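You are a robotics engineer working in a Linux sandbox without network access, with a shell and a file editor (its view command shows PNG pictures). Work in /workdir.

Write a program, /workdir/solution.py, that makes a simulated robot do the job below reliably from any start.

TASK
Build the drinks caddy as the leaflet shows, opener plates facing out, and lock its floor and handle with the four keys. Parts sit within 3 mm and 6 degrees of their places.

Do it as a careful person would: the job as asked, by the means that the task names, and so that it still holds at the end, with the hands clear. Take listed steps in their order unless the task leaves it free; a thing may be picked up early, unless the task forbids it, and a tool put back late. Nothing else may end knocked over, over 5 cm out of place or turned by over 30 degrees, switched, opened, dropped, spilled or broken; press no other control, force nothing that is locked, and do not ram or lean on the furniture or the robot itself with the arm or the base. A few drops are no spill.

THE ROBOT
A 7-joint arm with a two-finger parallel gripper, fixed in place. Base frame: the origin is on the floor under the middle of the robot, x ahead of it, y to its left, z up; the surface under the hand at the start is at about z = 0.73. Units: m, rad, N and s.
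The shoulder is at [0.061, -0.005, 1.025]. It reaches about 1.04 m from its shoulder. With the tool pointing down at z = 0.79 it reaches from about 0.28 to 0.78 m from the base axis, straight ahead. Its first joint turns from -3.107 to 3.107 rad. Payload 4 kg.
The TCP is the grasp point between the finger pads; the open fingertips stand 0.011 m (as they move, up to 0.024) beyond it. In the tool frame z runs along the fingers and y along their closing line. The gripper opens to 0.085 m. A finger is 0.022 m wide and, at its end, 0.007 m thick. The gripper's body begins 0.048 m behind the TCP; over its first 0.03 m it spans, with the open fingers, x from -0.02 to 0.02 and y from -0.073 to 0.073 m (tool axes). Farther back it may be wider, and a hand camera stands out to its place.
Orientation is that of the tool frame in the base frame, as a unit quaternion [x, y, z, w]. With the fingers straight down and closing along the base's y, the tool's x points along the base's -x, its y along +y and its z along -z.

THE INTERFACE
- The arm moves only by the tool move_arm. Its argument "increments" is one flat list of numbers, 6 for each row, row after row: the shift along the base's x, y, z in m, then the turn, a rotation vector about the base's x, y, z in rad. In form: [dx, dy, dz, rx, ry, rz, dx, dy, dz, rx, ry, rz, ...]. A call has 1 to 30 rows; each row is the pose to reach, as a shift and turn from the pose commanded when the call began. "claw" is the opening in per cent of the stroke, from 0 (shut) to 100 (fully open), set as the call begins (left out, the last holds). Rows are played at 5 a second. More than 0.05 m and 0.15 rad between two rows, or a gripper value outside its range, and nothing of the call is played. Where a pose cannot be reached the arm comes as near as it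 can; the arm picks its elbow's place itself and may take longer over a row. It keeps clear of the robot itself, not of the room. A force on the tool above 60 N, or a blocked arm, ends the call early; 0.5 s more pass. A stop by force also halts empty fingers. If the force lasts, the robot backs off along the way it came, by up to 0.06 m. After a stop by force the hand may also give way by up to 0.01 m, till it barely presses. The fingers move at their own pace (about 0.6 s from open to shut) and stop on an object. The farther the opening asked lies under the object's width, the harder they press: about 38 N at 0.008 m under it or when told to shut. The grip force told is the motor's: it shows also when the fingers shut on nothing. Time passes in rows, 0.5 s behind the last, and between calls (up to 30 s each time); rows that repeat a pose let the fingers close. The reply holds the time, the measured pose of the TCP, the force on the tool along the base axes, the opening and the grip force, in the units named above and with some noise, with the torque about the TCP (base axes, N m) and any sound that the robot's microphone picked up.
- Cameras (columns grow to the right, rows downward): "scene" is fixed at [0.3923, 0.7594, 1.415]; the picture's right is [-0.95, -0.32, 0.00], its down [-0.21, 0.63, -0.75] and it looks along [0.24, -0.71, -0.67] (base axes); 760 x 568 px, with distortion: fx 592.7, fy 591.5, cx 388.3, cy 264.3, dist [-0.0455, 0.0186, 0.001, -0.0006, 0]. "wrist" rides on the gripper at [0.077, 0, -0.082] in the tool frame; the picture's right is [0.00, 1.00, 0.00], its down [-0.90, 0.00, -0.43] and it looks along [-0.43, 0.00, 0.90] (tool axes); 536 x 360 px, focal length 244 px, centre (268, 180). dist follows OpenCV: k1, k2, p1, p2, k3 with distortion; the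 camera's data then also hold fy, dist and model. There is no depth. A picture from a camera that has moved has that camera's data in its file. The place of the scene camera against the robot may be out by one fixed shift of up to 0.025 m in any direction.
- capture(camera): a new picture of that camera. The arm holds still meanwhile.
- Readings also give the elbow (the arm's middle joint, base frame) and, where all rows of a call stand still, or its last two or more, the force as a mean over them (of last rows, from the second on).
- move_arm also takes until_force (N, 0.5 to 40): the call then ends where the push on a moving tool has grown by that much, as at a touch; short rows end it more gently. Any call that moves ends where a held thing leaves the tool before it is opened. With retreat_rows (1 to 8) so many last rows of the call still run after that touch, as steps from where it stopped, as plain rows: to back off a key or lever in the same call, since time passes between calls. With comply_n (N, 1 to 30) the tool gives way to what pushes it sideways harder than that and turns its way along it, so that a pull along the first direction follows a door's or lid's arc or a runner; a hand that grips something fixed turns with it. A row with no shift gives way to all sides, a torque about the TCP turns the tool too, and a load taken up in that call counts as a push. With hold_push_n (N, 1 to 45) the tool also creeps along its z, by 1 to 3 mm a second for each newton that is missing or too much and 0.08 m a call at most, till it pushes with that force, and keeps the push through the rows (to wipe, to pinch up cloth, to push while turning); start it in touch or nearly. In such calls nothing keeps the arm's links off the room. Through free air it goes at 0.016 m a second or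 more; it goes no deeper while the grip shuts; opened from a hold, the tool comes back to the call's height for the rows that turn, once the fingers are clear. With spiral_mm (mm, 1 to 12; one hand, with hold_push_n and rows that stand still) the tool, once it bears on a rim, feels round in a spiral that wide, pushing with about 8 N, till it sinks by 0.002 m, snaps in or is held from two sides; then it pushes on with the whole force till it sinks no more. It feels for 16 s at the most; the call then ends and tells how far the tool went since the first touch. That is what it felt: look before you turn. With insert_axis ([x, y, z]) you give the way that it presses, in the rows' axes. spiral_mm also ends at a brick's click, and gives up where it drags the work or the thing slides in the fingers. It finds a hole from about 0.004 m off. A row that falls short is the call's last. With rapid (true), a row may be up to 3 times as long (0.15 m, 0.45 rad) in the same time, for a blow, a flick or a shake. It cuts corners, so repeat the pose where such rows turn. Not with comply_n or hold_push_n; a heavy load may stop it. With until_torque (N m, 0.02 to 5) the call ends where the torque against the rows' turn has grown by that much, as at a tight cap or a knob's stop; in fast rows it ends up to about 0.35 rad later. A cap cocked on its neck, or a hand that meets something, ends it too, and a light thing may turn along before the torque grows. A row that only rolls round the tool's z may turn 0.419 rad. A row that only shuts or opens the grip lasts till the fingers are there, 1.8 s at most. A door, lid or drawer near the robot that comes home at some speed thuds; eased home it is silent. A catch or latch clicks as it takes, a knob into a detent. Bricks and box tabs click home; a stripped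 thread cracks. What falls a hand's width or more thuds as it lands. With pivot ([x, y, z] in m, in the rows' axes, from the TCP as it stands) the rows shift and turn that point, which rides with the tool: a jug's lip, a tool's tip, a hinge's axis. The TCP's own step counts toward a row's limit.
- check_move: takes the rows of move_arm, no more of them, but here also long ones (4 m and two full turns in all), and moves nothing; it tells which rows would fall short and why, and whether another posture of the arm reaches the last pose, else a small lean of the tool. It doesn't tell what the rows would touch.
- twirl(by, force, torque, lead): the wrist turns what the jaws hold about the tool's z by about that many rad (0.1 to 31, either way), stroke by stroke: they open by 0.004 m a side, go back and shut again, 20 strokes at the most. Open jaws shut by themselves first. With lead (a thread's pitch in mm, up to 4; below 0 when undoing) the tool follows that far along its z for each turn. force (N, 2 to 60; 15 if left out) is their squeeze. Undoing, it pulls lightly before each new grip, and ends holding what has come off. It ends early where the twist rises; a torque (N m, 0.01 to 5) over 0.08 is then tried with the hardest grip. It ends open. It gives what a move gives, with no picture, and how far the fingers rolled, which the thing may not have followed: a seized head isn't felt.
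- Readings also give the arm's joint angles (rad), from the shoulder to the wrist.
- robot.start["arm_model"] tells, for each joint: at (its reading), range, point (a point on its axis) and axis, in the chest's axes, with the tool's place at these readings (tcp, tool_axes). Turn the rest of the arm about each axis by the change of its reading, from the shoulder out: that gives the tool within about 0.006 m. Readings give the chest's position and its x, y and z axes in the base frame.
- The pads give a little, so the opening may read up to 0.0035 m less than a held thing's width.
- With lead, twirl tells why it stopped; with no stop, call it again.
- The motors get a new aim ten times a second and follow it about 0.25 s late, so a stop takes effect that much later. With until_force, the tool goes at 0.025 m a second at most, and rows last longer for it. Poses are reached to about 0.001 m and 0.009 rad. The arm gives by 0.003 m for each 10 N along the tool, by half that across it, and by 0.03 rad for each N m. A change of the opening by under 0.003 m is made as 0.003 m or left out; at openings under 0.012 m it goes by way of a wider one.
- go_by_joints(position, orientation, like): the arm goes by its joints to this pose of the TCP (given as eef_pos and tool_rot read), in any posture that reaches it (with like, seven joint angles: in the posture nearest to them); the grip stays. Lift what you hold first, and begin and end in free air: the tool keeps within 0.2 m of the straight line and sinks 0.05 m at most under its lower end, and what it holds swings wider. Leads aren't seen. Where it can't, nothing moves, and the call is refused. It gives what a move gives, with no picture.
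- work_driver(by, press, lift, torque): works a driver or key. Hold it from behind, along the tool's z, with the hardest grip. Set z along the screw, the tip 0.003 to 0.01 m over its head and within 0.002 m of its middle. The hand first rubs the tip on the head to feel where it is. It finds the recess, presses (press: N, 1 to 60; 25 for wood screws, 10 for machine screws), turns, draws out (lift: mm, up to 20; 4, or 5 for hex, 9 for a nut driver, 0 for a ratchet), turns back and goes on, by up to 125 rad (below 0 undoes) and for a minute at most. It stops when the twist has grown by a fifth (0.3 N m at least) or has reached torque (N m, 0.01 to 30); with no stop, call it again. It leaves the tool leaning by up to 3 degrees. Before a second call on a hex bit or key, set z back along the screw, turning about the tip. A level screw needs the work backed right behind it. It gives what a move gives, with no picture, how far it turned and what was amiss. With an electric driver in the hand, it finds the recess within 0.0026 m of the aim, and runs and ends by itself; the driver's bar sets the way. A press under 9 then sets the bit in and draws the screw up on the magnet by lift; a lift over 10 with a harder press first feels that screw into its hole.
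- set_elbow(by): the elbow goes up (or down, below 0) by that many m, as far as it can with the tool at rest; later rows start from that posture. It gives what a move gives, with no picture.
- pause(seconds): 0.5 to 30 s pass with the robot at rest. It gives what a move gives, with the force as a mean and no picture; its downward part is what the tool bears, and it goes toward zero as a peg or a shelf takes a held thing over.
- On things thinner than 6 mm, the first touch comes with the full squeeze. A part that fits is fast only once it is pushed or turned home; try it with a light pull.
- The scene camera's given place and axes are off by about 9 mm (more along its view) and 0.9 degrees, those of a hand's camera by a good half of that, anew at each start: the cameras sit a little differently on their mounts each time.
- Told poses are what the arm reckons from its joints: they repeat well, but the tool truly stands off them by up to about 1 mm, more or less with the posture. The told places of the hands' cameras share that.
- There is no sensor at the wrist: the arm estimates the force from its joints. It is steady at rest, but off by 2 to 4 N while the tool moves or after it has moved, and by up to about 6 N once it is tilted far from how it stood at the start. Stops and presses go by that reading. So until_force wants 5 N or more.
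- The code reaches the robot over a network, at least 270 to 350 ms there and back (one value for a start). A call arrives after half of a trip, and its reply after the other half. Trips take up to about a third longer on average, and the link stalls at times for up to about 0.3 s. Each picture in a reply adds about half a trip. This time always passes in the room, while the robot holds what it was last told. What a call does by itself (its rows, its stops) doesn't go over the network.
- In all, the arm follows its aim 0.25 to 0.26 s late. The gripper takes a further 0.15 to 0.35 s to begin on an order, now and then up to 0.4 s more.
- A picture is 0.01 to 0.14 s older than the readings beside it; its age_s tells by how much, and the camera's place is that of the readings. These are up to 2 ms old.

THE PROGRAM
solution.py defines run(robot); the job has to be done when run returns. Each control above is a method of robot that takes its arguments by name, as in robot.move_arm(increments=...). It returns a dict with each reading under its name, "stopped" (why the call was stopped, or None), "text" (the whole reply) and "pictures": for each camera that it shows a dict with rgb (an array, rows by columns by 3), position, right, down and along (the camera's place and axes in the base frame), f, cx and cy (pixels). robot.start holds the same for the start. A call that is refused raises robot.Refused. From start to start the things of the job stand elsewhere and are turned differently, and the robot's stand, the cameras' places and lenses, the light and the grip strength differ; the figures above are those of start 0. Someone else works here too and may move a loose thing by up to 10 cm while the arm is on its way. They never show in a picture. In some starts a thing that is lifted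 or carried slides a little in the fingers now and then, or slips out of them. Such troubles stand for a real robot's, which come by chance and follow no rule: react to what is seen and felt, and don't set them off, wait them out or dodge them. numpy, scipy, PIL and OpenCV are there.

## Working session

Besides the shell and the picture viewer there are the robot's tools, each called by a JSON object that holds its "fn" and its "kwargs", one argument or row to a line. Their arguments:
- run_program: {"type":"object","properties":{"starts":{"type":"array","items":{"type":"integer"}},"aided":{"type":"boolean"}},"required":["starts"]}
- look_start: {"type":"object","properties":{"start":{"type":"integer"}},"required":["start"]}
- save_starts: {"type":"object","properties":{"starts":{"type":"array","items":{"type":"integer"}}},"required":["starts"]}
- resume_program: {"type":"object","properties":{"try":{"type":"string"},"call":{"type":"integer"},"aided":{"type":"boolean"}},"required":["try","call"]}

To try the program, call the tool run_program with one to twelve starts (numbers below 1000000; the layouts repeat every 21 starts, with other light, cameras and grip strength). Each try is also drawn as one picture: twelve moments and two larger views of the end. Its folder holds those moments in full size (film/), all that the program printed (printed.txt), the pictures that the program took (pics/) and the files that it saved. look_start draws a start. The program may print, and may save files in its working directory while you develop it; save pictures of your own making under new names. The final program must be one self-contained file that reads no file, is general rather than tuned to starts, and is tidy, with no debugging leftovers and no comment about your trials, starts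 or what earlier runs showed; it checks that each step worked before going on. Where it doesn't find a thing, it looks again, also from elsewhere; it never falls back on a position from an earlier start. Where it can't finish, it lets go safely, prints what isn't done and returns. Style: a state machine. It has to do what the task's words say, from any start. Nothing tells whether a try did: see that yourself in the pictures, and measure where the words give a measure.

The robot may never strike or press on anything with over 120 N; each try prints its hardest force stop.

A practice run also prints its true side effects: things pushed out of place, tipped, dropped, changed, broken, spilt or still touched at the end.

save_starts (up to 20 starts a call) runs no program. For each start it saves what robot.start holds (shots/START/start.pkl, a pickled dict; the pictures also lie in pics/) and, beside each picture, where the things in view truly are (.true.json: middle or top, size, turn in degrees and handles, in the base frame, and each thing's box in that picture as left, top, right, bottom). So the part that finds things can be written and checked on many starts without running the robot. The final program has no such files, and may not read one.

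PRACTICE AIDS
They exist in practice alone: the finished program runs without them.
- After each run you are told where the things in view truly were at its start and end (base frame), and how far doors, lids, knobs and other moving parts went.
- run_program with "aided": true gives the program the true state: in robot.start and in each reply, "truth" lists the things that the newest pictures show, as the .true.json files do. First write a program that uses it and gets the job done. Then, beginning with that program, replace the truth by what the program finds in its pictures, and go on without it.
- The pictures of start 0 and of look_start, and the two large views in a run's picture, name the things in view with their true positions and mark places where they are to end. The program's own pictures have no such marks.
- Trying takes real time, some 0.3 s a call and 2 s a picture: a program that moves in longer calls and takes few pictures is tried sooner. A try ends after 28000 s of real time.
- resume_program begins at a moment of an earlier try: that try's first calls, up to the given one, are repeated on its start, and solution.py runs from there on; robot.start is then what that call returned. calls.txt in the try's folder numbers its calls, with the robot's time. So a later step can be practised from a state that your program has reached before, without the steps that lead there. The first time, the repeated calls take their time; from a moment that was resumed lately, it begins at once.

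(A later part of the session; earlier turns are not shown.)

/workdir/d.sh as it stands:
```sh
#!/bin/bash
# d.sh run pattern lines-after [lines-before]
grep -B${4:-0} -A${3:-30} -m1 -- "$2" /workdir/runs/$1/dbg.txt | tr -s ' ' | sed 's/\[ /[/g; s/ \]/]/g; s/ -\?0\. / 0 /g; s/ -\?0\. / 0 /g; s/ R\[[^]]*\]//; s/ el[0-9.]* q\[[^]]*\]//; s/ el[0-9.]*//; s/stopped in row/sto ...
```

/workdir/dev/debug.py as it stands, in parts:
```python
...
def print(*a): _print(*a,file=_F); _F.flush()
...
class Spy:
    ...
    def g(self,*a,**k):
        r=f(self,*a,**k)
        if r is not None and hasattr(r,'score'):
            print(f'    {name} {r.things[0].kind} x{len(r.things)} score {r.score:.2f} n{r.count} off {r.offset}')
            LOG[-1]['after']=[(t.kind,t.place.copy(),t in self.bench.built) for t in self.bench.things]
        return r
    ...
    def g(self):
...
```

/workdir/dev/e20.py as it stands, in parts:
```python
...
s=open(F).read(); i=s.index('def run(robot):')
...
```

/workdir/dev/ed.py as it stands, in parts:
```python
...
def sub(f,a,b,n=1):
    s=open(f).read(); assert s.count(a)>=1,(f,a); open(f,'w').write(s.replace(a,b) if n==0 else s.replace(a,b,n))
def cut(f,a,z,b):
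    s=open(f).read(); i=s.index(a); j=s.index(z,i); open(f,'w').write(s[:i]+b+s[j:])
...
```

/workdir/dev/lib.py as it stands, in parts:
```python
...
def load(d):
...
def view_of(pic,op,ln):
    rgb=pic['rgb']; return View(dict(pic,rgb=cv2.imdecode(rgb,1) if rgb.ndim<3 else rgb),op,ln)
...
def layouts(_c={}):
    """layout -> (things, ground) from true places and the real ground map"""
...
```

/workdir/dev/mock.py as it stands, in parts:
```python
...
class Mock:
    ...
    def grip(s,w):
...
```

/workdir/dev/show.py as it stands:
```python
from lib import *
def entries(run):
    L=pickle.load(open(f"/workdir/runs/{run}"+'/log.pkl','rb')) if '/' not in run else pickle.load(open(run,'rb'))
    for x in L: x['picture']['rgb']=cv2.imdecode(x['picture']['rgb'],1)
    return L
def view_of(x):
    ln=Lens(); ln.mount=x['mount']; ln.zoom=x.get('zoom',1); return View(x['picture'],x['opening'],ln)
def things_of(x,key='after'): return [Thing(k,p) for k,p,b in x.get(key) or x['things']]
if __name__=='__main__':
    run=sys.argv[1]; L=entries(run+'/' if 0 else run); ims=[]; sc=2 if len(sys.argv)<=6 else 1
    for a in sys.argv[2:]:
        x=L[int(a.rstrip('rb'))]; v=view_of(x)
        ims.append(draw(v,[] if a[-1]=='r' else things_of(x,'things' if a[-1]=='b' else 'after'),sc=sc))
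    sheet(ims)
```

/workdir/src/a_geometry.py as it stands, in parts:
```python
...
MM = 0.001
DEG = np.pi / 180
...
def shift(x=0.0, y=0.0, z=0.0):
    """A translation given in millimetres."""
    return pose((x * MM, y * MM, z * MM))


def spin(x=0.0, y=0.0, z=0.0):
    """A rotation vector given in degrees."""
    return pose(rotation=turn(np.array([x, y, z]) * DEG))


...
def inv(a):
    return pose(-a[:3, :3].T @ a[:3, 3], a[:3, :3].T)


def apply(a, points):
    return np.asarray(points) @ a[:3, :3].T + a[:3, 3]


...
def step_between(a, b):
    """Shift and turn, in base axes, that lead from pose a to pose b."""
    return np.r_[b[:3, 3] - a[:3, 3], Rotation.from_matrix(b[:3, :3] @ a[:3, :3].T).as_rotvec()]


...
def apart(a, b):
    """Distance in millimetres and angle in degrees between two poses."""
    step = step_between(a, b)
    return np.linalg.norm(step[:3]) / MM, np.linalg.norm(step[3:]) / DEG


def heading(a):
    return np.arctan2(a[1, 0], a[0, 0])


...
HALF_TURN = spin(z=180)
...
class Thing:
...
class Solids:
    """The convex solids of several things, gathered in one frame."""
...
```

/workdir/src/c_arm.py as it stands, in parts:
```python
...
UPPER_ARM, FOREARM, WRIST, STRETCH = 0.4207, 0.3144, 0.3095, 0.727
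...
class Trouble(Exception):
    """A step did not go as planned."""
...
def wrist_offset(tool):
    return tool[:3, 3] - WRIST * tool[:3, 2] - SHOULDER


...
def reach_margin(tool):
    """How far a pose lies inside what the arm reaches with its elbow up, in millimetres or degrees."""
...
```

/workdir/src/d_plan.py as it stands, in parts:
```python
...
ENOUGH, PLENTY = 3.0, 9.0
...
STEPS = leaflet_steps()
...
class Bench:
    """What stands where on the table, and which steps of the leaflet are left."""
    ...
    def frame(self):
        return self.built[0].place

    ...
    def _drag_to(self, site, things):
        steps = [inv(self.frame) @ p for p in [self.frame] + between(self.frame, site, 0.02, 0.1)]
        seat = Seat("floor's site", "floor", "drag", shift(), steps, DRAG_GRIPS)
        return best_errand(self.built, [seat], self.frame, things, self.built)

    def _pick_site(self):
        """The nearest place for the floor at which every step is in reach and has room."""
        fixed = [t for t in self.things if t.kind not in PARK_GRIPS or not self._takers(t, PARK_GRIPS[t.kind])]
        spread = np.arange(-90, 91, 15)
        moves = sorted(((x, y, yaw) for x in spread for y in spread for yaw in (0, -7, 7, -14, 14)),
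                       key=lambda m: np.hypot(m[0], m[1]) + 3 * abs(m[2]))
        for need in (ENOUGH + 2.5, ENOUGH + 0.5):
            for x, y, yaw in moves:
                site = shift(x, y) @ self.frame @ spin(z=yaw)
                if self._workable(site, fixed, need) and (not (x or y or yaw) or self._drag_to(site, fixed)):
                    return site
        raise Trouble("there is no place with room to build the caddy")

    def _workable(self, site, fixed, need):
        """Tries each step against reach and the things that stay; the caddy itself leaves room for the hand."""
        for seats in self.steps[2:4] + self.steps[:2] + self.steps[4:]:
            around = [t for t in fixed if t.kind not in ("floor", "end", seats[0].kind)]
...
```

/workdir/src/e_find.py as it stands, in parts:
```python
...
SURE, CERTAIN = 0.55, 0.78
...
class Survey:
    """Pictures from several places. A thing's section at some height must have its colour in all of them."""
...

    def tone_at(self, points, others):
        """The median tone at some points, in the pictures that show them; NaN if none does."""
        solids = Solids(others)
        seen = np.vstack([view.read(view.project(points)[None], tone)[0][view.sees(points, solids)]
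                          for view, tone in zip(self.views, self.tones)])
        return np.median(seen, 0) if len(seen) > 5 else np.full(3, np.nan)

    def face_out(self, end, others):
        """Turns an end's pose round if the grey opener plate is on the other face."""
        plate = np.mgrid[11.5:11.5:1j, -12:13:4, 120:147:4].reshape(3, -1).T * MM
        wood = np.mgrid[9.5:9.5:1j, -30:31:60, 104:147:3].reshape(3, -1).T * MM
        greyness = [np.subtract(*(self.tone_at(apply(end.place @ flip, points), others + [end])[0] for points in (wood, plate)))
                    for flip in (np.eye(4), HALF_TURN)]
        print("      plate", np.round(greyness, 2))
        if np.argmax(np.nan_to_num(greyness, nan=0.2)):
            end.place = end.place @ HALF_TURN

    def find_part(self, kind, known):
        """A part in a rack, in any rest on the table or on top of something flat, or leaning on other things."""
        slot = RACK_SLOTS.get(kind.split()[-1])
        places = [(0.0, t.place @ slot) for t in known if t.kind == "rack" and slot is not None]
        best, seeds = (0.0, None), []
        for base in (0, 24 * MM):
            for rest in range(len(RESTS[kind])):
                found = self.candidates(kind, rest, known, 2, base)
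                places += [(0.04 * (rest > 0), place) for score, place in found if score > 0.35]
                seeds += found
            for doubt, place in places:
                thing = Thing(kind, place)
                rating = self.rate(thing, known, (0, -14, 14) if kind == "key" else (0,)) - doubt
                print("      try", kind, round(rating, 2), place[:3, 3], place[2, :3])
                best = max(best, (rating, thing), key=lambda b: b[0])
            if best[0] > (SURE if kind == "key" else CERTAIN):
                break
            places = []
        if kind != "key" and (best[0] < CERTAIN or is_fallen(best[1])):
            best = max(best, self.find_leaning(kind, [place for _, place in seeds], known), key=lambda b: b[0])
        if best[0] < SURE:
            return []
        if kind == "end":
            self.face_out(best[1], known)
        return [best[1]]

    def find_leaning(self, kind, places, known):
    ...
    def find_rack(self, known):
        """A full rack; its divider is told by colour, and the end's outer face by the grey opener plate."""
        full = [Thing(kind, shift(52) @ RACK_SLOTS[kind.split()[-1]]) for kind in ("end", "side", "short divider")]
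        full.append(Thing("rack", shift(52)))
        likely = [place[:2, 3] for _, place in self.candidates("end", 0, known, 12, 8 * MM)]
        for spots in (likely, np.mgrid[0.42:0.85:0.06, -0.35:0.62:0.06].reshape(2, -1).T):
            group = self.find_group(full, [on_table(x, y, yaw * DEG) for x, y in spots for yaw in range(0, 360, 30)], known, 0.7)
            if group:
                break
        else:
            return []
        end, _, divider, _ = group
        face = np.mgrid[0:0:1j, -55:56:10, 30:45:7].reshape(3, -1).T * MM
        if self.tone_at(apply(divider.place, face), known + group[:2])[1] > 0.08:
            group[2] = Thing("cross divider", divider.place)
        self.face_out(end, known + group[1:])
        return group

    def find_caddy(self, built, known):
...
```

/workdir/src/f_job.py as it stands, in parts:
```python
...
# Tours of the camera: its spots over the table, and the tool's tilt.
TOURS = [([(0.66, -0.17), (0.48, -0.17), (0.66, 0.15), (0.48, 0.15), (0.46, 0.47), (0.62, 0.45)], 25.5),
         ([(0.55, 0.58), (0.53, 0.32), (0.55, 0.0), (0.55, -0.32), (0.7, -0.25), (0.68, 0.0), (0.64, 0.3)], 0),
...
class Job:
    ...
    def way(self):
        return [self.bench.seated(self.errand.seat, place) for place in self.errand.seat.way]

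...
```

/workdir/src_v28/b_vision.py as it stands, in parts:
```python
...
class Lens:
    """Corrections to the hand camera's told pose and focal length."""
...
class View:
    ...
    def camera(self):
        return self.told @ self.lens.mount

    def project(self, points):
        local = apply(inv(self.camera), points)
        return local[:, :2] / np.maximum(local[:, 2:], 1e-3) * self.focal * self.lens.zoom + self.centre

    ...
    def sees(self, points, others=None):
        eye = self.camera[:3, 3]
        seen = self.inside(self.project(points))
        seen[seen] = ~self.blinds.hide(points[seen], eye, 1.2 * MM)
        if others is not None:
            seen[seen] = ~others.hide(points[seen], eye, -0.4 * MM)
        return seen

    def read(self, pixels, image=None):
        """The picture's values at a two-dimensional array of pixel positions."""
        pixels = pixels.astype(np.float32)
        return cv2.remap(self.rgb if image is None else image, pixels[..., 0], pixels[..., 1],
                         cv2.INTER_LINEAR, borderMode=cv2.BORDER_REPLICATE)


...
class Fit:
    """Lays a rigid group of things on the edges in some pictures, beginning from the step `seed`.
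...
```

```bash
cd /workdir/dev && cat ed.py && cat mock.py | head -70; cat > k20.py <<'E'
from k15 import *
def slack(site,seats): return max(min((STRETCH-np.linalg.norm(wrist_offset(site@p@g.tool)))/MM for p in s.way) for s in seats for g in s.grips if min(reach_margin(site@p@g.tool) for p in s.way)>-30)
for lay,(T,G) in layouts().items():
    B=Bench(); B.things=T; B.built=[t for t in T if t.kind=='floor']; B.ground=G
    if B.frame[1,0]<0: B.built[0].place=B.frame@HALF_TURN
    t0=time.time(); s=B._pick_site(); d=step_between(B.frame,s)/Fit.UNIT
    print(lay,s[:2,3],round(heading(s)/DEG),'move',d[[0,1,5]].round(),'slack',[round(slack(s,x)) for x in STEPS[:10]+STEPS[11:14:2]],f'{time.time()-t0:.0f}s')
E
OMP_NUM_THREADS=1 python k20.py
```

```text
import re
def sub(f,a,b,n=1):
    s=open(f).read(); assert s.count(a)>=1,(f,a); open(f,'w').write(s.replace(a,b) if n==0 else s.replace(a,b,n))
def cut(f,a,z,b):
    s=open(f).read(); i=s.index(a); j=s.index(z,i); open(f,'w').write(s[:i]+b+s[j:])
A,B,C,D,E,F=[f'/workdir/src/{x}.py' for x in 'a_geometry b_vision c_arm d_plan e_find f_job'.split()]
"""crude offline stand-in: kinematic arm, flat-shaded renderer, parts stick to the hand"""
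import sys,os,pickle,numpy as np,cv2
from scipy.spatial import HalfspaceIntersection, ConvexHull
import lib
from lib import *
COL={'floor':(235,195,140),'end':(150,105,55),'side':(225,185,125),'cross divider':(95,40,35),'short divider':(235,205,150),'handle':(235,210,160),'key':(90,60,50),'rack':(110,90,75),'key block':(120,100,85),'leaflet':(255,250,240),'hand':(35,35,35)}
def render(cam,things,f=244.1,S=1):
    W,H=536,360; im=np.zeros((H,W,3),np.float32); im[:]=(125,130,135); Z=np.full((H,W),9.,np.float32)
    for t in things:
        M=inv(cam)@t.place; sols=t.shape.solids[:9] if t.kind=='hand' else t.shape.solids
        for planes,pts in sols:
            P=apply(M,pts); 
            if P[:,2].max()<0.01: continue
            u=P[:,:2]/np.maximum(P[:,2:],0.005)*f+(268,180)
            x0,y0=np.clip(np.floor(u.min(0)),0,(W,H)).astype(int); x1,y1=np.clip(np.ceil(u.max(0))+1,0,(W,H)).astype(int)
            if x1<=x0 or y1<=y0: continue
            n=planes[:,:3]@M[:3,:3].T; d=planes[:,3]+n@M[:3,3]
            X,Y=np.meshgrid((np.arange(x0,x1)-268)/f,(np.arange(y0,y1)-180)/f); R=np.stack([X,Y,np.ones_like(X)],-1).astype(np.float32)
            k=R@n.T.astype(np.float32); k[np.abs(k)<1e-9]=1e-9; tt=d.astype(np.float32)/k
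            en=np.where(k<0,tt,0); i=en.argmax(-1); en=en.max(-1); le=np.where(k>0,tt,9).min(-1)
            m=(en<le)&(en>0)&(en<Z[y0:y1,x0:x1]); nw=planes[:,:3]@t.place[:3,:3].T
            sh=(0.62+0.38*nw[:,2]+0.13*nw[:,0]+0.07*nw[:,1])[i]
            if t.kind in('floor','handle','key block'):
                L=apply(inv(M),R*en[...,None])/MM
                for hx in ((-92.5,92.5) if t.kind!='key block' else (-66,-22,22,66)): sh=np.where((abs(L[...,0]-hx)<6.1)&(abs(L[...,1])<6.1),0.15,sh)
            Z[y0:y1,x0:x1][m]=en[m]; im[y0:y1,x0:x1][m]=sh[m][:,None]*COL[t.kind]
    return np.clip(cv2.GaussianBlur(im,(0,0),0.8)+np.random.randn(H,W,3)*1.5,0,255).astype(np.uint8)
class Mock:
    class Refused(Exception): pass
    def __init__(s,start,events=None):
        V,s.T=load(survey_logs()[start]); s.tool=pose((0.5,0.1,1.02),DOWN); s.w=85.2; s.held=None; s.t=0; s.events=events or (lambda m,n:None); s.n=0
        s.start=s.reply(); s.start['truth']=s.truth(); s.worst=99
    def truth(s):
        nm={'floor':'caddy floor'}; out=[]
        for t in s.T:
            p=t.place@shift(96.5)@spin(z=-90) if t.kind=='leaflet' else t.place
            out.append(dict(name=nm.get(t.kind,t.kind),centre=p[:3,3].round(4).tolist(),yaw=heading(p)/DEG,size=0,tilt=round(np.degrees(np.arccos(min(p[2,2],1)))),foot_top_z=[p[2,3],0]))
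        return out
    def reply(s,stop=None):
        s.t+=1.5; s.n+=1; s.events(s,s.n)
        return dict(stopped=stop,text='',time_s=s.t,eef_pos=s.tool[:3,3].round(4).tolist(),tool_rot=Rotation.from_matrix(s.tool[:3,:3]).as_quat().round(3).tolist(),contact_force=[0,0,0],ft_torque=[0,0,0],gripper_width=s.w/1000,gripper_force=0,elbow=[0,0,1.4],pictures={},**{'joint angles':[attitude(s.tool)[1],0,0,0,0,0,0]})
    def go_by_joints(s,position,orientation,like): s.tool=pose(position,Rotation.from_quat(orientation).as_matrix()); return s.reply()
    def set_elbow(s,by): return s.reply()
    def pause(s,seconds): return s.reply()
    def grip(s,w):
        if s.held and w>s.w:
            p=s.held.place
            if s.held.kind=='short divider' and 0.78<p[2,3]<0.8: p[2,3]=0.778
            if apart(p,settled(s.held))[0]<3: s.held.place=settled(s.held)
            fl=[t for t in s.T if t.kind=='floor'][0]
            for st in leaflet_steps():
                for se in st:
                    for f in (np.eye(4),HALF_TURN):
                        for f2 in (np.eye(4),HALF_TURN):
                            h=fl.place@f@se.home@f2
                            if se.kind==s.held.kind and max(apart(h,s.held.place))<(1.5 if se.kind=='handle' else 7): s.held.place=h
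            s.held=None
        if w<s.w and not s.held:
            for t in s.T:
                ys=np.arange(-s.w/2,s.w/2,0.1); inside=np.zeros(len(ys),bool)
                for dx in (-8,0,8):
                  for dz in (3,9):
                    P=apply(s.tool,np.c_[ys*0+dx,ys,ys*0+finger_swing(s.w)[1]-dz]*MM)
                    for pl in Solids([t]).planes: inside|=((P@pl[:,:3].T-pl[:,3]).max(1)<0)
                if inside.any() and np.ptp(ys[inside])>w:
                    t.place=pose(-s.tool[:3,1]*(ys[inside].max()+ys[inside].min())/2*MM)@t.place
                    H=inv(s.tool)@t.place; a=H[:3,np.abs(H[1,:3]).argmax()]; a=a*np.sign(a[1]); c=shift(z=finger_swing(s.w)[1]-6)
                    H=c@pose(rotation=turn(np.cross(a,[0,1,0])))@inv(c)@H; t.place=s.tool@H
                    s.held=t; s.H=H; s.w=min((6,8,11,18,26,28,48,50,72),key=lambda x:abs(x-np.ptp(ys[inside])+0.7)); return
        if not s.held: s.w=w
0 [0.64 0.15] 89 move [-15.   0.  14.] slack [147, 214, 11, 136, 40, 175, 229, 115, 81, 103, 30, 93] 0s
1 [0.56 0.07] 78 move [0. 0. 0.] slack [223, 306, 89, 241, 139, 269, 318, 214, 177, 199, 112, 190] 0s
2 [0.61 0.08] 99 move [0. 0. 0.] slack [229, 226, 118, 112, 69, 204, 282, 147, 36, 129, 102, 100] 0s
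3 [0.57 0.14] 90 move [0. 0. 0.] slack [211, 277, 79, 200, 107, 240, 297, 184, 134, 171, 95, 151] 0s
4 [0.56 0.24] 90 move [0. 0. 0.] slack [164, 271, 23, 226, 104, 231, 265, 173, 179, 159, 58, 180] 0s
5 [0.6  0.22] 90 move [-15.   0.   0.] slack [150, 243, 10, 184, 72, 203, 245, 144, 135, 130, 40, 140] 0s
6 [0.55 0.17] 84 move [ 0. 15.  0.] slack [201, 305, 64, 255, 138, 266, 303, 210, 200, 195, 96, 205] 0s
7 [0.57 0.12] 87 move [0. 0. 0.] slack [210, 281, 78, 206, 111, 244, 299, 188, 142, 174, 96, 157] 0s
8 [0.61 0.17] 88 move [0. 0. 0.] slack [159, 241, 22, 173, 69, 201, 249, 143, 120, 129, 46, 129] 0s
9 [0.55 0.11] 91 move [ 0. 15.  0.] slack [248, 299, 121, 213, 133, 265, 330, 212, 138, 198, 130, 171] 0s
10 [0.66 0.14] 96 move [0. 0. 0.] slack [156, 186, 31, 86, 14, 151, 221, 93, 20, 81, 33, 57] 0s
11 [0.61 0.21] 92 move [-15.   0.   0.] slack [152, 231, 14, 161, 58, 191, 240, 132, 108, 119, 38, 117] 0s
12 [0.61 0.14] 90 move [ 0. 15.  0.] slack [183, 241, 51, 158, 69, 204, 263, 147, 96, 134, 65, 113] 0s
13 [0.57 0.06] 85 move [0. 0. 0.] slack [232, 283, 105, 196, 115, 248, 313, 194, 124, 181, 114, 154] 0s
14 [0.55 0.23] 85 move [0. 0. 0.] slack [166, 287, 25, 261, 126, 249, 274, 193, 215, 177, 67, 211] 0s
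15 [0.56 0.32] 105 move [ 0.  0. 14.] slack [154, 227, 17, 153, 54, 188, 240, 129, 99, 116, 39, 110] 0s
16 [0.52 0.05] 89 move [0. 0. 0.] slack [290, 320, 171, 225, 161, 292, 366, 241, 139, 222, 169, 193] 0s
17 [0.66 0.1 ] 94 move [-15.   0.   0.] slack [169, 192, 46, 88, 22, 158, 231, 101, 18, 86, 44, 63] 0s
18 [0.51 0.27] 90 move [0. 0. 0.] slack [175, 297, 35, 271, 136, 259, 284, 203, 223, 187, 76, 220] 0s
19 [0.52 0.13] 89 move [0. 0. 0.] slack [253, 323, 124, 248, 157, 288, 345, 234, 176, 220, 140, 196] 0s
```

```bash
cd /workdir/dev && cat > e24.py <<'E'
from ed import *
sub(D,'''        for need in (ENOUGH + 2.5, ENOUGH + 0.5):
            for x, y, yaw in moves:
                site = shift(x, y) @ self.frame @ spin(z=yaw)
                if self._workable(site, fixed, need) and (not (x or y or yaw) or self._drag_to(site, fixed)):
                    return site
        raise Trouble("there is no place with room to build the caddy")

    def _workable(self, site, fixed, need):
        """Tries each step against reach and the things that stay; the caddy itself leaves room for the hand."""
''','''        for need, drift in ((ENOUGH + 2.5, 4), (ENOUGH + 0.5, 4), (ENOUGH + 0.5, 2), (ENOUGH + 0.5, 0)):
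            for x, y, yaw in moves:
                site = shift(x, y) @ self.frame @ spin(z=yaw)
                if self._workable(site, fixed, need, drift) and (not (x or y or yaw) or self._drag_to(site, fixed)):
                    return site
        raise Trouble("there is no place with room to build the caddy")

    def _workable(self, site, fixed, need, drift):
        """Tries each step against reach and the things that stay; the caddy itself leaves room for the hand.

        The floor's keys must stay in reach if the ends, in going on, turn the floor by `drift` degrees and shift it."""
        for (seat,), x, yaw in product(self.steps[2:4], (-2 * drift, 2 * drift), (-drift, drift)):
            if all(reach_margin(site @ shift(x) @ spin(z=yaw) @ seat.home @ grip.tool) < ENOUGH for grip in seat.grips):
                return False
''')
# plates
sub(E,'''    def tone_at(self, points, others):
        """The median tone at some points, in the pictures that show them; NaN if none does."""
        solids = Solids(others)
        seen = np.vstack([view.read(view.project(points)[None], tone)[0][view.sees(points, solids)]
                          for view, tone in zip(self.views, self.tones)])
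        return np.median(seen, 0) if len(seen) > 5 else np.full(3, np.nan)
''','''    def tone_at(self, place, face, others):
        """The median tone at some points of a board's face, in the pictures that do not graze it; NaN if none shows it."""
        solids, points, seen = Solids(others), apply(place, face), []
        for view, tone in zip(self.views, self.tones):
            eye = apply(inv(place), view.camera[:3, 3]) - face.mean(0)
            if abs(eye[0]) > 0.25 * np.linalg.norm(eye):
                seen += list(view.read(view.project(points)[None], tone)[0][view.sees(points, solids)])
        return np.median(seen, 0) if len(seen) > 5 else np.full(3, np.nan)
''')
sub(E,"self.tone_at(apply(end.place @ flip, points), others + [end])","self.tone_at(end.place @ flip, points, others + [end])")
sub(E,"self.tone_at(apply(divider.place, face), known + group[:2])","self.tone_at(divider.place, face, known + group[:2])")
E
python e24.py; cat > k21.py <<'E'
from lib import *
import lib
S={}
for f in sorted(glob.glob('/workdir/runs/0[23]*/log.pkl')):
    d=f.split('/')[-2]
    if d[:3]<'020': continue
    try: L=pickle.load(open(f,'rb'))
    except Exception: continue
    i=next((k for k,x in enumerate(L) if x.get('state')=='approach'),None)
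    if i is None or i<8 or L[0].get('state') not in('search','survey'): continue
    S[d]=dict(pics=[(x['picture'],x['opening']) for x in L[:8]],mount=L[i]['mount'],zoom=L[i]['zoom'],things=[(k,p) for k,p,b in L[i]['things']])
pickle.dump(S,open('surveys3.pkl','wb')); print(len(S))
E
python k21.py; cat > k22.py <<'E'
from lib import *
import lib
S=pickle.load(open('surveys3.pkl','rb')); R=[];D=[]
for d,s in S.items():
    ln=Lens(); ln.mount,ln.zoom=s['mount'],s['zoom']
    V=[view_of(p,o,ln) for p,o in s['pics']]; T=[Thing(*t) for t in s['things']]; sv=Survey(V,T[:1]); out=[]
    lib.print=lambda *a:out.append(a[1])
    for e in [t for t in T if t.kind=='end']:
        side=min((t for t in T if t.kind=='side'),key=lambda t:apart(t.place,e.place)[0])
        if (inv(e.place)@side.place)[0,3]<0: e.place=e.place@HALF_TURN
        sv.face_out(e,[t for t in T if t is not e]); R.append(out[-1])
        if not(out[-1][0]>0.25 and out[-1][1]<0.05): print(d[2:],e.place[:2,3],round(heading(e.place)/DEG),out[-1])
    face = np.mgrid[0:0:1j, -55:56:10, 30:45:7].reshape(3, -1).T * MM
    for t in T:
        if 'divider' in t.kind: D.append((t.kind[0]=='c',sv.tone_at(t.place,face,[o for o in T if o.kind in('floor','leaflet','end','side')])[1]))
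R=np.array(R); print(len(R),np.isnan(R).sum(0),np.nanpercentile(R,[0,5,50,95,100],axis=0).T)
D=np.array(D)
for c in (0,1): x=D[D[:,0]==c,1]; print(c,np.isnan(x).sum(),np.nanpercentile(x,[0,5,50,95,100]))
E
OMP_NUM_THREADS=1 python k22.py | paste - - - | cut -c1-200;  OMP_NUM_THREADS=1 python k20.py | cut -c1-75
```

```text
86
1_start106 [ 0.61 -0.12] -93 [  nan -0.02]	1_start107 [ 0.71 -0.19] -104 [nan nan]	1_start108 [ 0.54 -0.1 ] -97 [  nan -0.02]
1_start109 [0.56 0.44] 84 [  nan -0.01]	1_start111 [0.48 0.45] 86 [  nan -0.04]	1_start112 [ 0.6  -0.12] -70 [  nan -0.01]
1_start114 [ 0.52 -0.08] -75 [nan -0.]	1_start116 [0.49 0.45] 57 [  nan -0.03]	2_start118 [ 0.66 -0.19] -103 [nan nan]
2_start119 [0.57 0.42] 105 [  nan -0.01]	2_start119 [ 0.55 -0.09] -94 [  nan -0.01]	2_start121 [ 0.58 -0.17] -111 [  nan -0.02]
2_start122 [ 0.59 -0.11] -79 [ nan 0.02]	2_start123 [0.42 0.51] 66 [  nan -0.04]	2_start123 [0.59 0.07] -102 [0.64  nan]
2_start124 [ 0.6  -0.13] -85 [  nan -0.01]	2_start127 [ 0.61 -0.12] -93 [nan -0.]	3_start128 [ 0.71 -0.19] -104 [  nan -0.01]
3_start129 [ 0.54 -0.1 ] -97 [ nan 0.01]	3_start130 [0.56 0.44] 84 [  nan -0.02]	3_start132 [0.48 0.45] 86 [  nan -0.03]
3_start133 [ 0.6  -0.12] -70 [  nan -0.01]	3_start135 [ 0.52 -0.08] -75 [ nan 0.01]	3_start137 [0.49 0.45] 57 [  nan -0.03]
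4_start139 [ 0.66 -0.19] -103 [nan nan]	4_start140 [0.57 0.42] 105 [  nan -0.02]	4_start140 [ 0.55 -0.09] -94 [  nan -0.01]
4_start141 [0.56 0.04] -112 [0.63  nan]	4_start141 [0.51 0.51] 110 [  nan -0.06]	4_start142 [ 0.57 -0.17] -111 [ nan 0.01]
4_start143 [ 0.59 -0.11] -79 [  nan -0.01]	4_start144 [0.59 0.07] -102 [0.63  nan]	4_start144 [0.42 0.51] 66 [  nan -0.01]
4_start145 [ 0.6  -0.13] -85 [nan  0.]	4_start148 [ 0.61 -0.12] -93 [  nan -0.01]	8_start146 [0.07 0.35] 79 [nan nan]
8_start149 [ 0.71 -0.19] -104 [  nan -0.01]	8_start150 [ 0.53 -0.1 ] -97 [  nan -0.01]	8_start151 [0.56 0.44] 84 [  nan -0.01]
8_start153 [0.48 0.45] 86 [  nan -0.03]	8_start154 [ 0.6  -0.12] -70 [  nan -0.01]	8_start154 [0.56 0.36] 74 [  nan -0.02]
8_start156 [ 0.52 -0.08] -75 [nan  0.]	9_start200 [0.49 0.45] 57 [  nan -0.04]	9_start202 [ 0.66 -0.19] -103 [ nan 0.01]
9_start203 [0.57 0.42] 105 [  nan -0.03]	9_start203 [ 0.55 -0.09] -94 [  nan -0.01]	9_start204 [0.56 0.04] -112 [0.61  nan]
9_start204 [0.51 0.51] 110 [  nan -0.03]	9_start205 [ 0.58 -0.17] -111 [ nan 0.01]	2_start211 [ 0.61 -0.12] -93 [  nan -0.01]
2_start212 [ 0.71 -0.19] -104 [nan nan]	2_start213 [ 0.53 -0.1 ] -97 [  nan -0.02]	2_start214 [0.56 0.44] 84 [  nan -0.03]
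2_start216 [0.48 0.45] 86 [  nan -0.03]	2_start217 [ 0.6  -0.12] -70 [  nan -0.01]	3_start212 [ 0.71 -0.19] -104 [nan nan]
3_start214 [0.56 0.44] 84 [  nan -0.03]	3_start219 [ 0.52 -0.08] -75 [  nan -0.03]	3_start221 [0.49 0.45] 57 [  nan -0.03]
4_start310 [ 0.58 -0.17] -111 [  nan -0.03]	4_start311 [ 0.59 -0.11] -79 [  nan -0.01]	4_start312 [0.59 0.07] -102 [0.63  nan]
4_start312 [0.42 0.51] 66 [  nan -0.03]	4_start313 [ 0.6  -0.13] -85 [ nan 0.01]	4_start314 [ 0.53 -0.12] -83 [  nan -0.01]
4_start316 [ 0.61 -0.12] -93 [nan -0.]	4_start317 [ 0.71 -0.19] -104 [nan nan]	4_start318 [ 0.53 -0.1 ] -97 [  nan -0.01]
4_start319 [0.56 0.44] 84 [  nan -0.02]	4_start321 [0.48 0.45] 86 [  nan -0.03]	172 [66 12] [[ 0.29  0.37  0.51  0.67  0.71]
 [-0.06 -0.04 -0.02  0.01  0.02]]	0 1 [-0.19 -0.18 -0.14 -0.11 -0.1 ]	1 0 [0.2  0.32 0.38 0.42 0.48]
0 [0.64 0.15] 89 move [-15.   0.  14.] slack [147, 214, 11, 136, 40, 175, 2
1 [0.56 0.07] 78 move [0. 0. 0.] slack [223, 306, 89, 241, 139, 269, 318, 2
2 [0.61 0.08] 99 move [0. 0. 0.] slack [229, 226, 118, 112, 69, 204, 282, 1
3 [0.57 0.14] 90 move [0. 0. 0.] slack [211, 277, 79, 200, 107, 240, 297, 1
4 [0.56 0.24] 90 move [0. 0. 0.] slack [164, 271, 23, 226, 104, 231, 265, 1
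5 [0.6  0.22] 90 move [-15.   0.   0.] slack [150, 243, 10, 184, 72, 203, 2
6 [0.55 0.17] 84 move [ 0. 15.  0.] slack [201, 305, 64, 255, 138, 266, 303
7 [0.57 0.12] 87 move [0. 0. 0.] slack [210, 281, 78, 206, 111, 244, 299, 1
8 [0.61 0.17] 88 move [0. 0. 0.] slack [159, 241, 22, 173, 69, 201, 249, 14
9 [0.55 0.11] 91 move [ 0. 15.  0.] slack [248, 299, 121, 213, 133, 265, 33
10 [0.66 0.14] 96 move [0. 0. 0.] slack [156, 186, 31, 86, 14, 151, 221, 93
11 [0.61 0.21] 92 move [-15.   0.   0.] slack [152, 231, 14, 161, 58, 191, 
12 [0.61 0.14] 90 move [ 0. 15.  0.] slack [183, 241, 51, 158, 69, 204, 263
13 [0.57 0.06] 85 move [0. 0. 0.] slack [232, 283, 105, 196, 115, 248, 313,
14 [0.55 0.23] 85 move [0. 0. 0.] slack [166, 287, 25, 261, 126, 249, 274, 
15 [0.56 0.32] 105 move [ 0.  0. 14.] slack [154, 227, 17, 153, 54, 188, 24
16 [0.52 0.05] 89 move [0. 0. 0.] slack [290, 320, 171, 225, 161, 292, 366,
17 [0.66 0.1 ] 94 move [-15.   0.   0.] slack [169, 192, 46, 88, 22, 158, 2
18 [0.51 0.27] 90 move [0. 0. 0.] slack [175, 297, 35, 271, 136, 259, 284, 
19 [0.52 0.13] 89 move [0. 0. 0.] slack [253, 323, 124, 248, 157, 288, 345,
```

```bash
cd /workdir/dev && cat > e25.py <<'E'
from ed import *
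sub(D,'''            if all(reach_margin(site @ shift(x) @ spin(z=yaw) @ seat.home @ grip.tool) < ENOUGH for grip in seat.grips):
''','''            if all(reach_margin(site @ shift(x) @ spin(z=yaw) @ seat.way[0] @ grip.tool) < ENOUGH for grip in seat.grips):
''')
cut(E,'    def tone_at(','    def find_part(','''    def tone_at(self, place, face, others, slant=0.0):
        """The median tone at some points of a board's face, in the pictures that show it at some slant; NaN if none does."""
        solids, points, seen = Solids(others), apply(place, face), []
        for view, tone in zip(self.views, self.tones):
            eye = apply(inv(place), view.camera[:3, 3]) - face.mean(0)
            if abs(eye[0]) > slant * np.linalg.norm(eye):
                seen += list(view.read(view.project(points)[None], tone)[0][view.sees(points, solids)])
        return np.median(seen, 0) if len(seen) > 5 else np.full(3, np.nan)

    def face_out(self, end, others):
        """Turns an end's pose round if the grey opener plate is on the other face; returns False if neither face is seen."""
        plate = np.mgrid[11.5:11.5:1j, -12:13:4, 120:147:4].reshape(3, -1).T * MM
        wood = np.mgrid[9.5:9.5:1j, -30:31:60, 104:147:3].reshape(3, -1).T * MM
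        greyness = [np.subtract(*(self.tone_at(end.place @ flip, face, others + [end], 0.25)[0] for face in (wood, plate)))
                    for flip in (np.eye(4), HALF_TURN)]
        print("      plate", np.round(greyness, 2))
        if np.argmax(np.nan_to_num(greyness, nan=0.16)):
            end.place = end.place @ HALF_TURN
        return np.isfinite(greyness).any()

''')
sub(E,'''        if best[0] < SURE:
            return []
        if kind == "end":
            self.face_out(best[1], known)
        return [best[1]]
''','''        return [best[1]] if best[0] > SURE and (kind != "end" or self.face_out(best[1], known)) else []
''')
sub(E,'''        self.face_out(end, known + group[1:])
        return group
''','''        return group if self.face_out(end, known + group[1:]) else []
''')
sub(F,'''TOURS = [([(0.66, -0.17), (0.48, -0.17), (0.66, 0.15), (0.48, 0.15),''','''TOURS = [([(0.66, -0.17), (0.48, -0.17), (0.62, -0.01), (0.66, 0.15), (0.48, 0.15),''')
E
python e25.py; OMP_NUM_THREADS=1 python k20.py | cut -c1-75 | paste - -;  W=130 ../d.sh 034_start312 "== right handle key" 110 | grep -v "slid?\|picture"
```

```text
0 [0.63 0.15] 89 move [-30.   0.  14.] slack [159, 227, 23, 150, 54, 188, 2	1 [0.56 0.07] 78 move [0. 0. 0.] slack [223, 306, 89, 241, 139, 269, 318, 2
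2 [0.61 0.08] 99 move [0. 0. 0.] slack [229, 226, 118, 112, 69, 204, 282, 1	3 [0.57 0.14] 90 move [0. 0. 0.] slack [211, 277, 79, 200, 107, 240, 297, 1
4 [0.56 0.24] 90 move [0. 0. 0.] slack [164, 271, 23, 226, 104, 231, 265, 1	5 [0.61 0.22] 97 move [0. 0. 7.] slack [157, 220, 23, 139, 46, 181, 238, 12
6 [0.55 0.17] 84 move [ 0. 15.  0.] slack [201, 305, 64, 255, 138, 266, 303	7 [0.57 0.12] 87 move [0. 0. 0.] slack [210, 281, 78, 206, 111, 244, 299, 1
8 [0.61 0.17] 88 move [0. 0. 0.] slack [159, 241, 22, 173, 69, 201, 249, 14	9 [0.55 0.11] 91 move [ 0. 15.  0.] slack [248, 299, 121, 213, 133, 265, 33
10 [0.66 0.14] 96 move [0. 0. 0.] slack [156, 186, 31, 86, 14, 151, 221, 93	11 [0.63 0.21] 99 move [0. 0. 7.] slack [158, 206, 28, 116, 33, 169, 232, 1
12 [0.61 0.14] 90 move [ 0. 15.  0.] slack [183, 241, 51, 158, 69, 204, 263	13 [0.57 0.06] 85 move [0. 0. 0.] slack [232, 283, 105, 196, 115, 248, 313,
14 [0.55 0.23] 85 move [0. 0. 0.] slack [166, 287, 25, 261, 126, 249, 274, 	15 [0.53 0.27] 91 move [-30. -45.   0.] slack [167, 283, 26, 249, 119, 244,
16 [0.52 0.05] 89 move [0. 0. 0.] slack [290, 320, 171, 225, 161, 292, 366,	17 [0.66 0.1 ] 94 move [-15.   0.   0.] slack [169, 192, 46, 88, 22, 158, 2
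18 [0.51 0.27] 90 move [0. 0. 0.] slack [175, 297, 35, 271, 136, 259, 284, 	19 [0.52 0.13] 89 move [0. 0. 0.] slack [253, 323, 124, 248, 157, 288, 345,
== right handle key: key at [0.397, 0.158, 0.7] merit 4.8 grip [14.5 0 49.7] z [-0.3 0 -0.9]
[410] 840s m1 [0.2 -0.1 40.7 -0.0 -0.0 0.0] -> [0.3995, 0.1512, 0.8652] F[-0.3, -0.7, 0.3] w37.3 
[411] 842s m1 [0. 0 0 0 0 0.] c49 -> [0.3995, 0.1515, 0.8649] F[0.0, -0.4, -0.2] w41.9 
[412] 847s m25 [2.5 -7.0 -0.0 -21.9 53.9 -170.0] -> [0.4022, 0.1444, 0.865] F[1.4, -1.1, 2.0] w41.9 
[413] 849s m2 [-0.0 0.0 -45.3 0.0 -0.0 0.0] -> [0.4022, 0.1445, 0.8188] F[-0.3, -1.0, -0.4] w41.9 
refit key x1 score 0.9 n75 off [0.1 -0.1 -0.0 0 0 0.7]
[415] 850s m1 [0.0 -0.0 0.2 0.0 -0.0 0.7] -> [0.4025, 0.1443, 0.8] F[-0.5, -1.4, 0.3] w41.9 
[416] 851s m1 [-0.0 0.0 -0.0 0 0 -0.] -> [0.4024, 0.1442, 0.8199] F[-0.4, -1.3, 0.0] w41.9 
take
[417] 854s m8 [0. 0 -40. 0 0 0.] u12 -> [0.4019, 0.1447, 0.7795] F[0.4, -0.7, -0.2] w41.9 
[418] 856s m1 [0. 0 0 0 0 0.] c0 -> [0.4019, 0.1446, 0.7798] F[0.5, -0.6, 0.0] w28.1 
lift
[419] 857s m3 [0. 0 35. 0 0 0.] -> [0.4018, 0.1443, 0.8148] F[0.6, -1.3, -0.7] w28.1 
carry
[420] 859s m7 [-0.2 -0.1 191.2 -0.0 0.0 -0.0] -> [0.4022, 0.1438, 1.0065] F[-1.2, -1.2, -0.9] w28.1 
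[421] 861s m4 [111.3 1.6 -0.1 0.0 -0.0 -24.3] -> [0.5133, 0.1463, 1.0059] F[-0.1, -0.4, 0.2] w28.1 
refit_hold key x1 score 0.7 n67 off [-0.0 0 -0.0 0.0 0 -0.0]
[423] 862s m1 [0.0 -0.1 -20. 0.0 0.0 -0.0] -> [0.5133, 0.1461, 0.9853] F[-0.2, -1.3, 2.4] w28.1 
align
refit_hold key x1 score 0.8 n67 off [-0.0 0.0 -0.0 0.0 0 -0.]
refit floor x11 score 0.8 n560 off [-1.6 0.1 -0.2 0.0 0 -0.0]
riders 0.7 79 [1.9 -0.1 -0.0 0.0 0 0.0]
[425] 864s m1 [0.0 12.2 -11.8 -0.0 0.0 -0.0] -> [0.5126, 0.1582, 0.9736] F[-0.2, -3.2, 2.1] w28.1 
[426] 865s m1 [0.1 -0.1 0.0 0 0 -0.] -> [0.513, 0.1577, 0.9737] F[0.0, -2.9, 2.1] w28.1 
refit_hold key x1 score 0.7 n67 off [-0.0 -0.0 0 0.0 0 -0.]
refit floor x11 score 0.8 n604 off [0.1 -0.1 0.1 0 -0.0 -0.]
riders 0.8 93 [2.3 -0.0 -0.0 0.0 0 0.0]
[428] 867s m1 [0.1 0.2 0.0 0 0 -0.] -> [0.513, 0.1577, 0.9738] F[0.1, -3.0, 1.8] w28.1 
insert
[429] 870s m15 [-0. 0 -29. 0 0 0.] u15 -> [0.5145, 0.1582, 0.9688] F[-0.1, -2.5, 4.1] w28.1 stop 9: force
gone [5.1] of 22.5
!! retry the right handle key does not go in
[430] 871s m1 [-1.2 -0.2 5.0 0.0 0 -0.1] -> [0.5126, 0.1581, 0.9741] F[0.3, -2.9, 1.0] w28.1 
[431] 872s m1 [0.1 -0.0 -0.0 -0.0 0 0.1] -> [0.5127, 0.1581, 0.9736] F[0.6, -2.6, 0.7] w28.1 
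align
refit_hold key x1 score 0.7 n67 off [-0.1 0.1 -0.2 -0.0 -0.0 -0.]
refit floor x11 score 0.8 n605 off [0.2 0.1 -0.0 0.0 -0.0 0.0]
riders 0.7 93 [1.5 -0.1 -0.0 0.0 0 0.0]
[433] 874s m1 [0.3 0.2 -0.1 0 0 0.] -> [0.5127, 0.1582, 0.9737] F[0.6, -2.7, 0.6] w28.1 
insert
[434] 880s m30 [-0.0 -1.9 -6.1 0 0 0.] u15 -> [0.5117, 0.1568, 0.9686] F[-0.7, -0.8, 2.2] w28.1 
[435] 886s m22 [0.4 1.7 -9.2 -0.0 -0.0 0.0] u15 -> [0.5132, 0.1579, 0.9682] F[-1.1, -1.6, 2.2] w28.1 stop 22: force
!! retry the right handle key does not go in
[436] 887s m1 [0.0 0.3 5.4 0.1 0.0 0.] -> [0.513, 0.1579, 0.974] F[0.5, -0.8, -0.5] w28.1 
[437] 888s m1 [0.0 0.1 -0.1 0 0.0 -0.0] -> [0.513, 0.1579, 0.9737] F[0.4, -0.7, -0.4] w28.1 
align
refit_hold key x1 score 0.4 n67 off [-0.0 -0.0 -0.1 0.0 -0.0 -0.]
refit floor x11 score 0.8 n604 off [-0.3 -0.2 -0.1 0 -0.0 0.0]
riders 0.7 92 [2.0 0.0 -0.0 0 0 0.]
[439] 890s m1 [0.4 1.0 -0.1 0 0 0.] -> [0.5138, 0.1588, 0.9736] F[0.3, -1.3, -0.1] w28.1 
insert
[440] 896s m30 [-0.0 -1.9 -6.1 0 0 -0.] u15 -> [0.5135, 0.1579, 0.9679] F[-0.3, -1.2, 2.8] w28.1 
[441] 902s m22 [0.0 1.6 -9.0 -0.0 -0.0 -0.0] u15 -> [0.515, 0.1601, 0.9669] F[-1.2, -0.6, 16.1] w28.1 
!! retry the right handle key does not go in
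[442] 903s m2 [0. 0 15. 0 0 0.] -> [0.5132, 0.1592, 0.9727] F[1.1, -0.1, -0.6] w28.1 
[443] 904s m1 [0.1 -0.0 0.2 0.0 -0.0 -0.0] -> [0.5141, 0.1592, 0.9734] F[1.4, -0.6, -0.3] w28.1 
reseat
[444] 905s m2 [0.2 0.1 39.8 0.0 0.0 0.0] -> [0.5142, 0.1595, 1.0138] F[-0.7, -0.7, 0.3] w28.1 
[445] 907s m5 [-85.7 -71.8 -0.1 -0.1 0.1 -30.5] -> [0.4285, 0.0872, 1.013] F[1.2, -1.9, 0.3] w28.1 
refit_hold key x1 score 0.7 n68 off [2.9 0.2 -3.7 -0.0 0.0 -0.0]
[447] 910s m7 [0.1 -0.0 -205.9 -0.0 -0.0 -0.0] -> [0.4288, 0.0868, 0.8068] F[1.6, -1.7, 0.9] w28.1 
[448] 913s m30 [0. 0 -41.8 0 0 0.] u7 -> [0.429, 0.0874, 0.7784] F[-0.7, -1.7, 2.8] w28.1 stop 13: force
[449] 915s m1 [0. 0 0 0 0 0.] c43 -> [0.429, 0.0874, 0.7784] F[-0.3, -1.8, 2.0] w37.3 
!! trouble in reseat : the key is not where it was
recover
[451] 917s m5 [0. 0 40. 0 0 0.] -> [0.4289, 0.0869, 0.8183] F[-0.8, -0.8, -0.4] w37.3 
search
[452] 919s m6 [-0.0 -0.3 226.0 -0.0 -0.0 -0.0] -> [0.4284, 0.0868, 1.0442] F[2.4, -2.3, -0.5] w37.3 
[453] 920s m1 [0. 0 0 0 0 0.] c35 -> [0.4286, 0.0868, 1.0441] F[2.4, -2.6, -0.5] w30.1 
[454] 925s m17 [196.4 -256.8 0.0 -47.7 -26.4 114.7] -> [0.6257, -0.1696, 1.0443] F[0.4, -0.9, 0.3] w30.1 
[456] 927s m5 [-180.1 -0.1 0.1 0 -0.1 0.] -> [0.4445, -0.1694, 1.0446] F[2.0, -2.5, 0.4] w30.1 
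[458] 931s m9 [180.2 319.8 0.2 0.0 0.0 -0.0] -> [0.6245, 0.1494, 1.0456] F[-0.2, -0.9, 0.2] w30.1 
[459] 933s m1 [0.2 0.1 -0.6 -0.0 0.0 -0.0] -> [0.6252, 0.1501, 1.0443] F[0.4, -1.8, 1.2] w30.1 
[461] 935s m5 [-180.0 -0.0 0.2 0.0 0.0 -0.0] -> [0.4449, 0.1497, 1.0445] F[3.8, -0.7, 0.9] w30.1 
[463] 938s m8 [-19.9 320.0 0.4 -0.0 0.0 0.0] -> [0.4256, 0.4705, 1.0441] F[1.4, -1.3, 0.0] w30.1 
[465] 940s m4 [159.8 -20.1 -0.0 0.0 -0.1 0.1] -> [0.5859, 0.4502, 1.0444] F[1.2, -2.6, 1.0] w30.1 
list_things
try key 0.4 [0.4 0.1 0.7] [0. 0 1.]
try key 0.2 [0.4 0.1 0.7] [0. 0 1.]
try key 0.4 [0.4 0.1 0.7] [0. 1. 0.]
try key 0.3 [0.4 0.1 0.7] [0. 1. 0.]
try key 0.3 [0.4 0.1 0.7] [0. 1. 0.]
try key 0.2 [0.4 0.1 0.7] [0. 1. 0.]
try key 0.8 [0.4 0.1 0.7] [-1. 0 0.]
try key 0.4 [0.4 0.1 0.7] [-1. 0 0.]
try key 0.5 [0.4 0.1 0.7] [-1. 0 0.]
try key 0.2 [0.4 0.1 0.7] [-1. 0 0.]
try key 0.5 [0.4 0.1 0.7] [0. 0 -1.]
[467] 947s m8 [-210.8 -281.6 0.5 4.4 9.7 -49.8] -> [0.3741, 0.168, 1.0452] F[2.8, -1.0, -0.6] w30.1 
[468] 949s m5 [0.1 0.1 -192.5 0 0.0 0.0] -> [0.3742, 0.1686, 0.8527] F[0.9, -2.1, 0.2] w30.1 
```

```bash
cd /workdir && cat > dev/k23.py <<'E'
import glob,re
for key in ('left','right'):
  o=[]
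  for f in sorted(glob.glob('/workdir/runs/0[23]*/dbg.txt')):
    d=f.split('/')[-2]
    if d[:3]<'024': continue
    s=open(f).read()
    for m in re.finditer(rf'== {key} handle key.*?(?=\n== |\Z)',s,re.S):
        b=m.group(0); g=re.findall(r'short (\S+)',s[:m.start()])[-1:]; t=''
        for a in re.finditer(r'  align\n(.*?)  insert\n(.*?)(!! retry|  release)',b,re.S):
            r=re.findall(r'riders (\S+) (\d+) \[ *(\S+)',a.group(1))
            t+=f" {float(r[-1][2]):+.1f}({r[-1][0][1:]}){'X' if a.group(3)[0]=='!' else ''}" if r else ' ?'
        o.append(f"{d[-3:]} g{g[0] if g else ''}{t}")
  print(key,' | '.join(o))
E
python dev/k23.py; for r in 034_start318 034_start321 034_start312; do echo $r $(grep -E "short -?[0-9]|^== .*handle key" runs/$r/dbg.txt | cut -c1-20| tr -s ' '); done
```

```text
left 138 g0.6 -0.8(.79) | 139 g0.3 -1.0(.85) | 140 g0.3 -1.4(.88) | 141 g-0.5 -1.0(.88)X +0.3(.99) | 143 g-0.4 -0.2(.73) | 145 g0.7 +0.8(.85) | 149 g0.9 +0.8(.87) | 150 g0.8 -0.6(.8) | 151 g-1.1 -0.9(.76) | 152 g0.2 -0.5(.87) | 153 g0.4 +0.2(.98) | 154 g-0.7 -0.6(.77) | 155 g0.9 -1.8(.77) | 156 g0.4 -1.3(.89) | 157 g0.5 -0.7(.83) | 302 gdivider[1, | 302 gdivider[1, -1.0(.9)X -1.3(.87) | 311 g0.5 -0.8(.82) | 312 g1.1 -0.7(.93) | 314 g0.4 -1.4(.82) | 316 g0.6 -0.5(.84) | 318 g0.5 -0.5(.78) | 319 g-0.7 -0.9(.84) | 320 g0.1 -0.8(.96) | 321 g0.3 -0.2(.96)
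right 138 g0.8 +1.4(.83)X +1.1(.87) | 139 g0.1 +1.5(.98) | 140 g-0.7 -0.6(.81) | 141 g1.0 +1.3(.79) | 143 g-0.1 +1.3(.89) | 145 g-0.3 +1.7(.88)X +1.1(.88) | 149 g0.3 +2.0(.97) | 150 g0.5 +1.5(.8) | 151 g-0.0 +1.1(.84) | 152 g-0.7 +1.8(.79) | 153 g1.0 +1.9(.99) | 154 g-0.1 +1.2(.97) | 155 g0.4 +0.5(.88) | 156 g0.3 +0.6(.9) | 157 g0.9 +2.0(.88) | 302 gdivider[1, +2.0(.89) | 311 g1.0 +1.0(.89)X +0.5(.82)X +0.5(.84) | 312 g-0.8 +2.4(.8)X +1.6(.79)X +2.0(.79)X | 312 g-0.8 +1.4(.8) | 314 g-0.4 -0.0(.9) | 316 g0.2 +1.9(.81) | 318 g0.8 -0.6(.83) | 319 g0.5 +1.6(.98)X +1.6(.97)X +1.8(.89) | 320 g0.6 -0.1(.86) | 321 g-1.9 +1.9(.86)X +2.3(.9)
034_start318 short 83.0 short 57.9 short 32.6 short 10.2 short -1.5 short 1.4 short 0.5 == left handle key: short 2.6 short 0.8 == right handle key: short -1.2 short 1.7 short -4.1 short 16.8 short -11.0 short -1.4
034_start321 short 81.9 short 63.9 short 39.7 short 12.1 short -3.2 short 0.3 == left handle key: short 2.2 short -1.9 short 1.5 short -1.9 == right handle key: short -3.0 short 1.6 short -2.4 short 2.7 short 1.3
034_start312 short 87.1 short 62.0 short 32.6 short 8.8 short -0.9 short 1.1 == left handle key: short 2.4 short -1.9 short 1.2 short -0.8 == right handle key: == right handle key: short -1.0
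```

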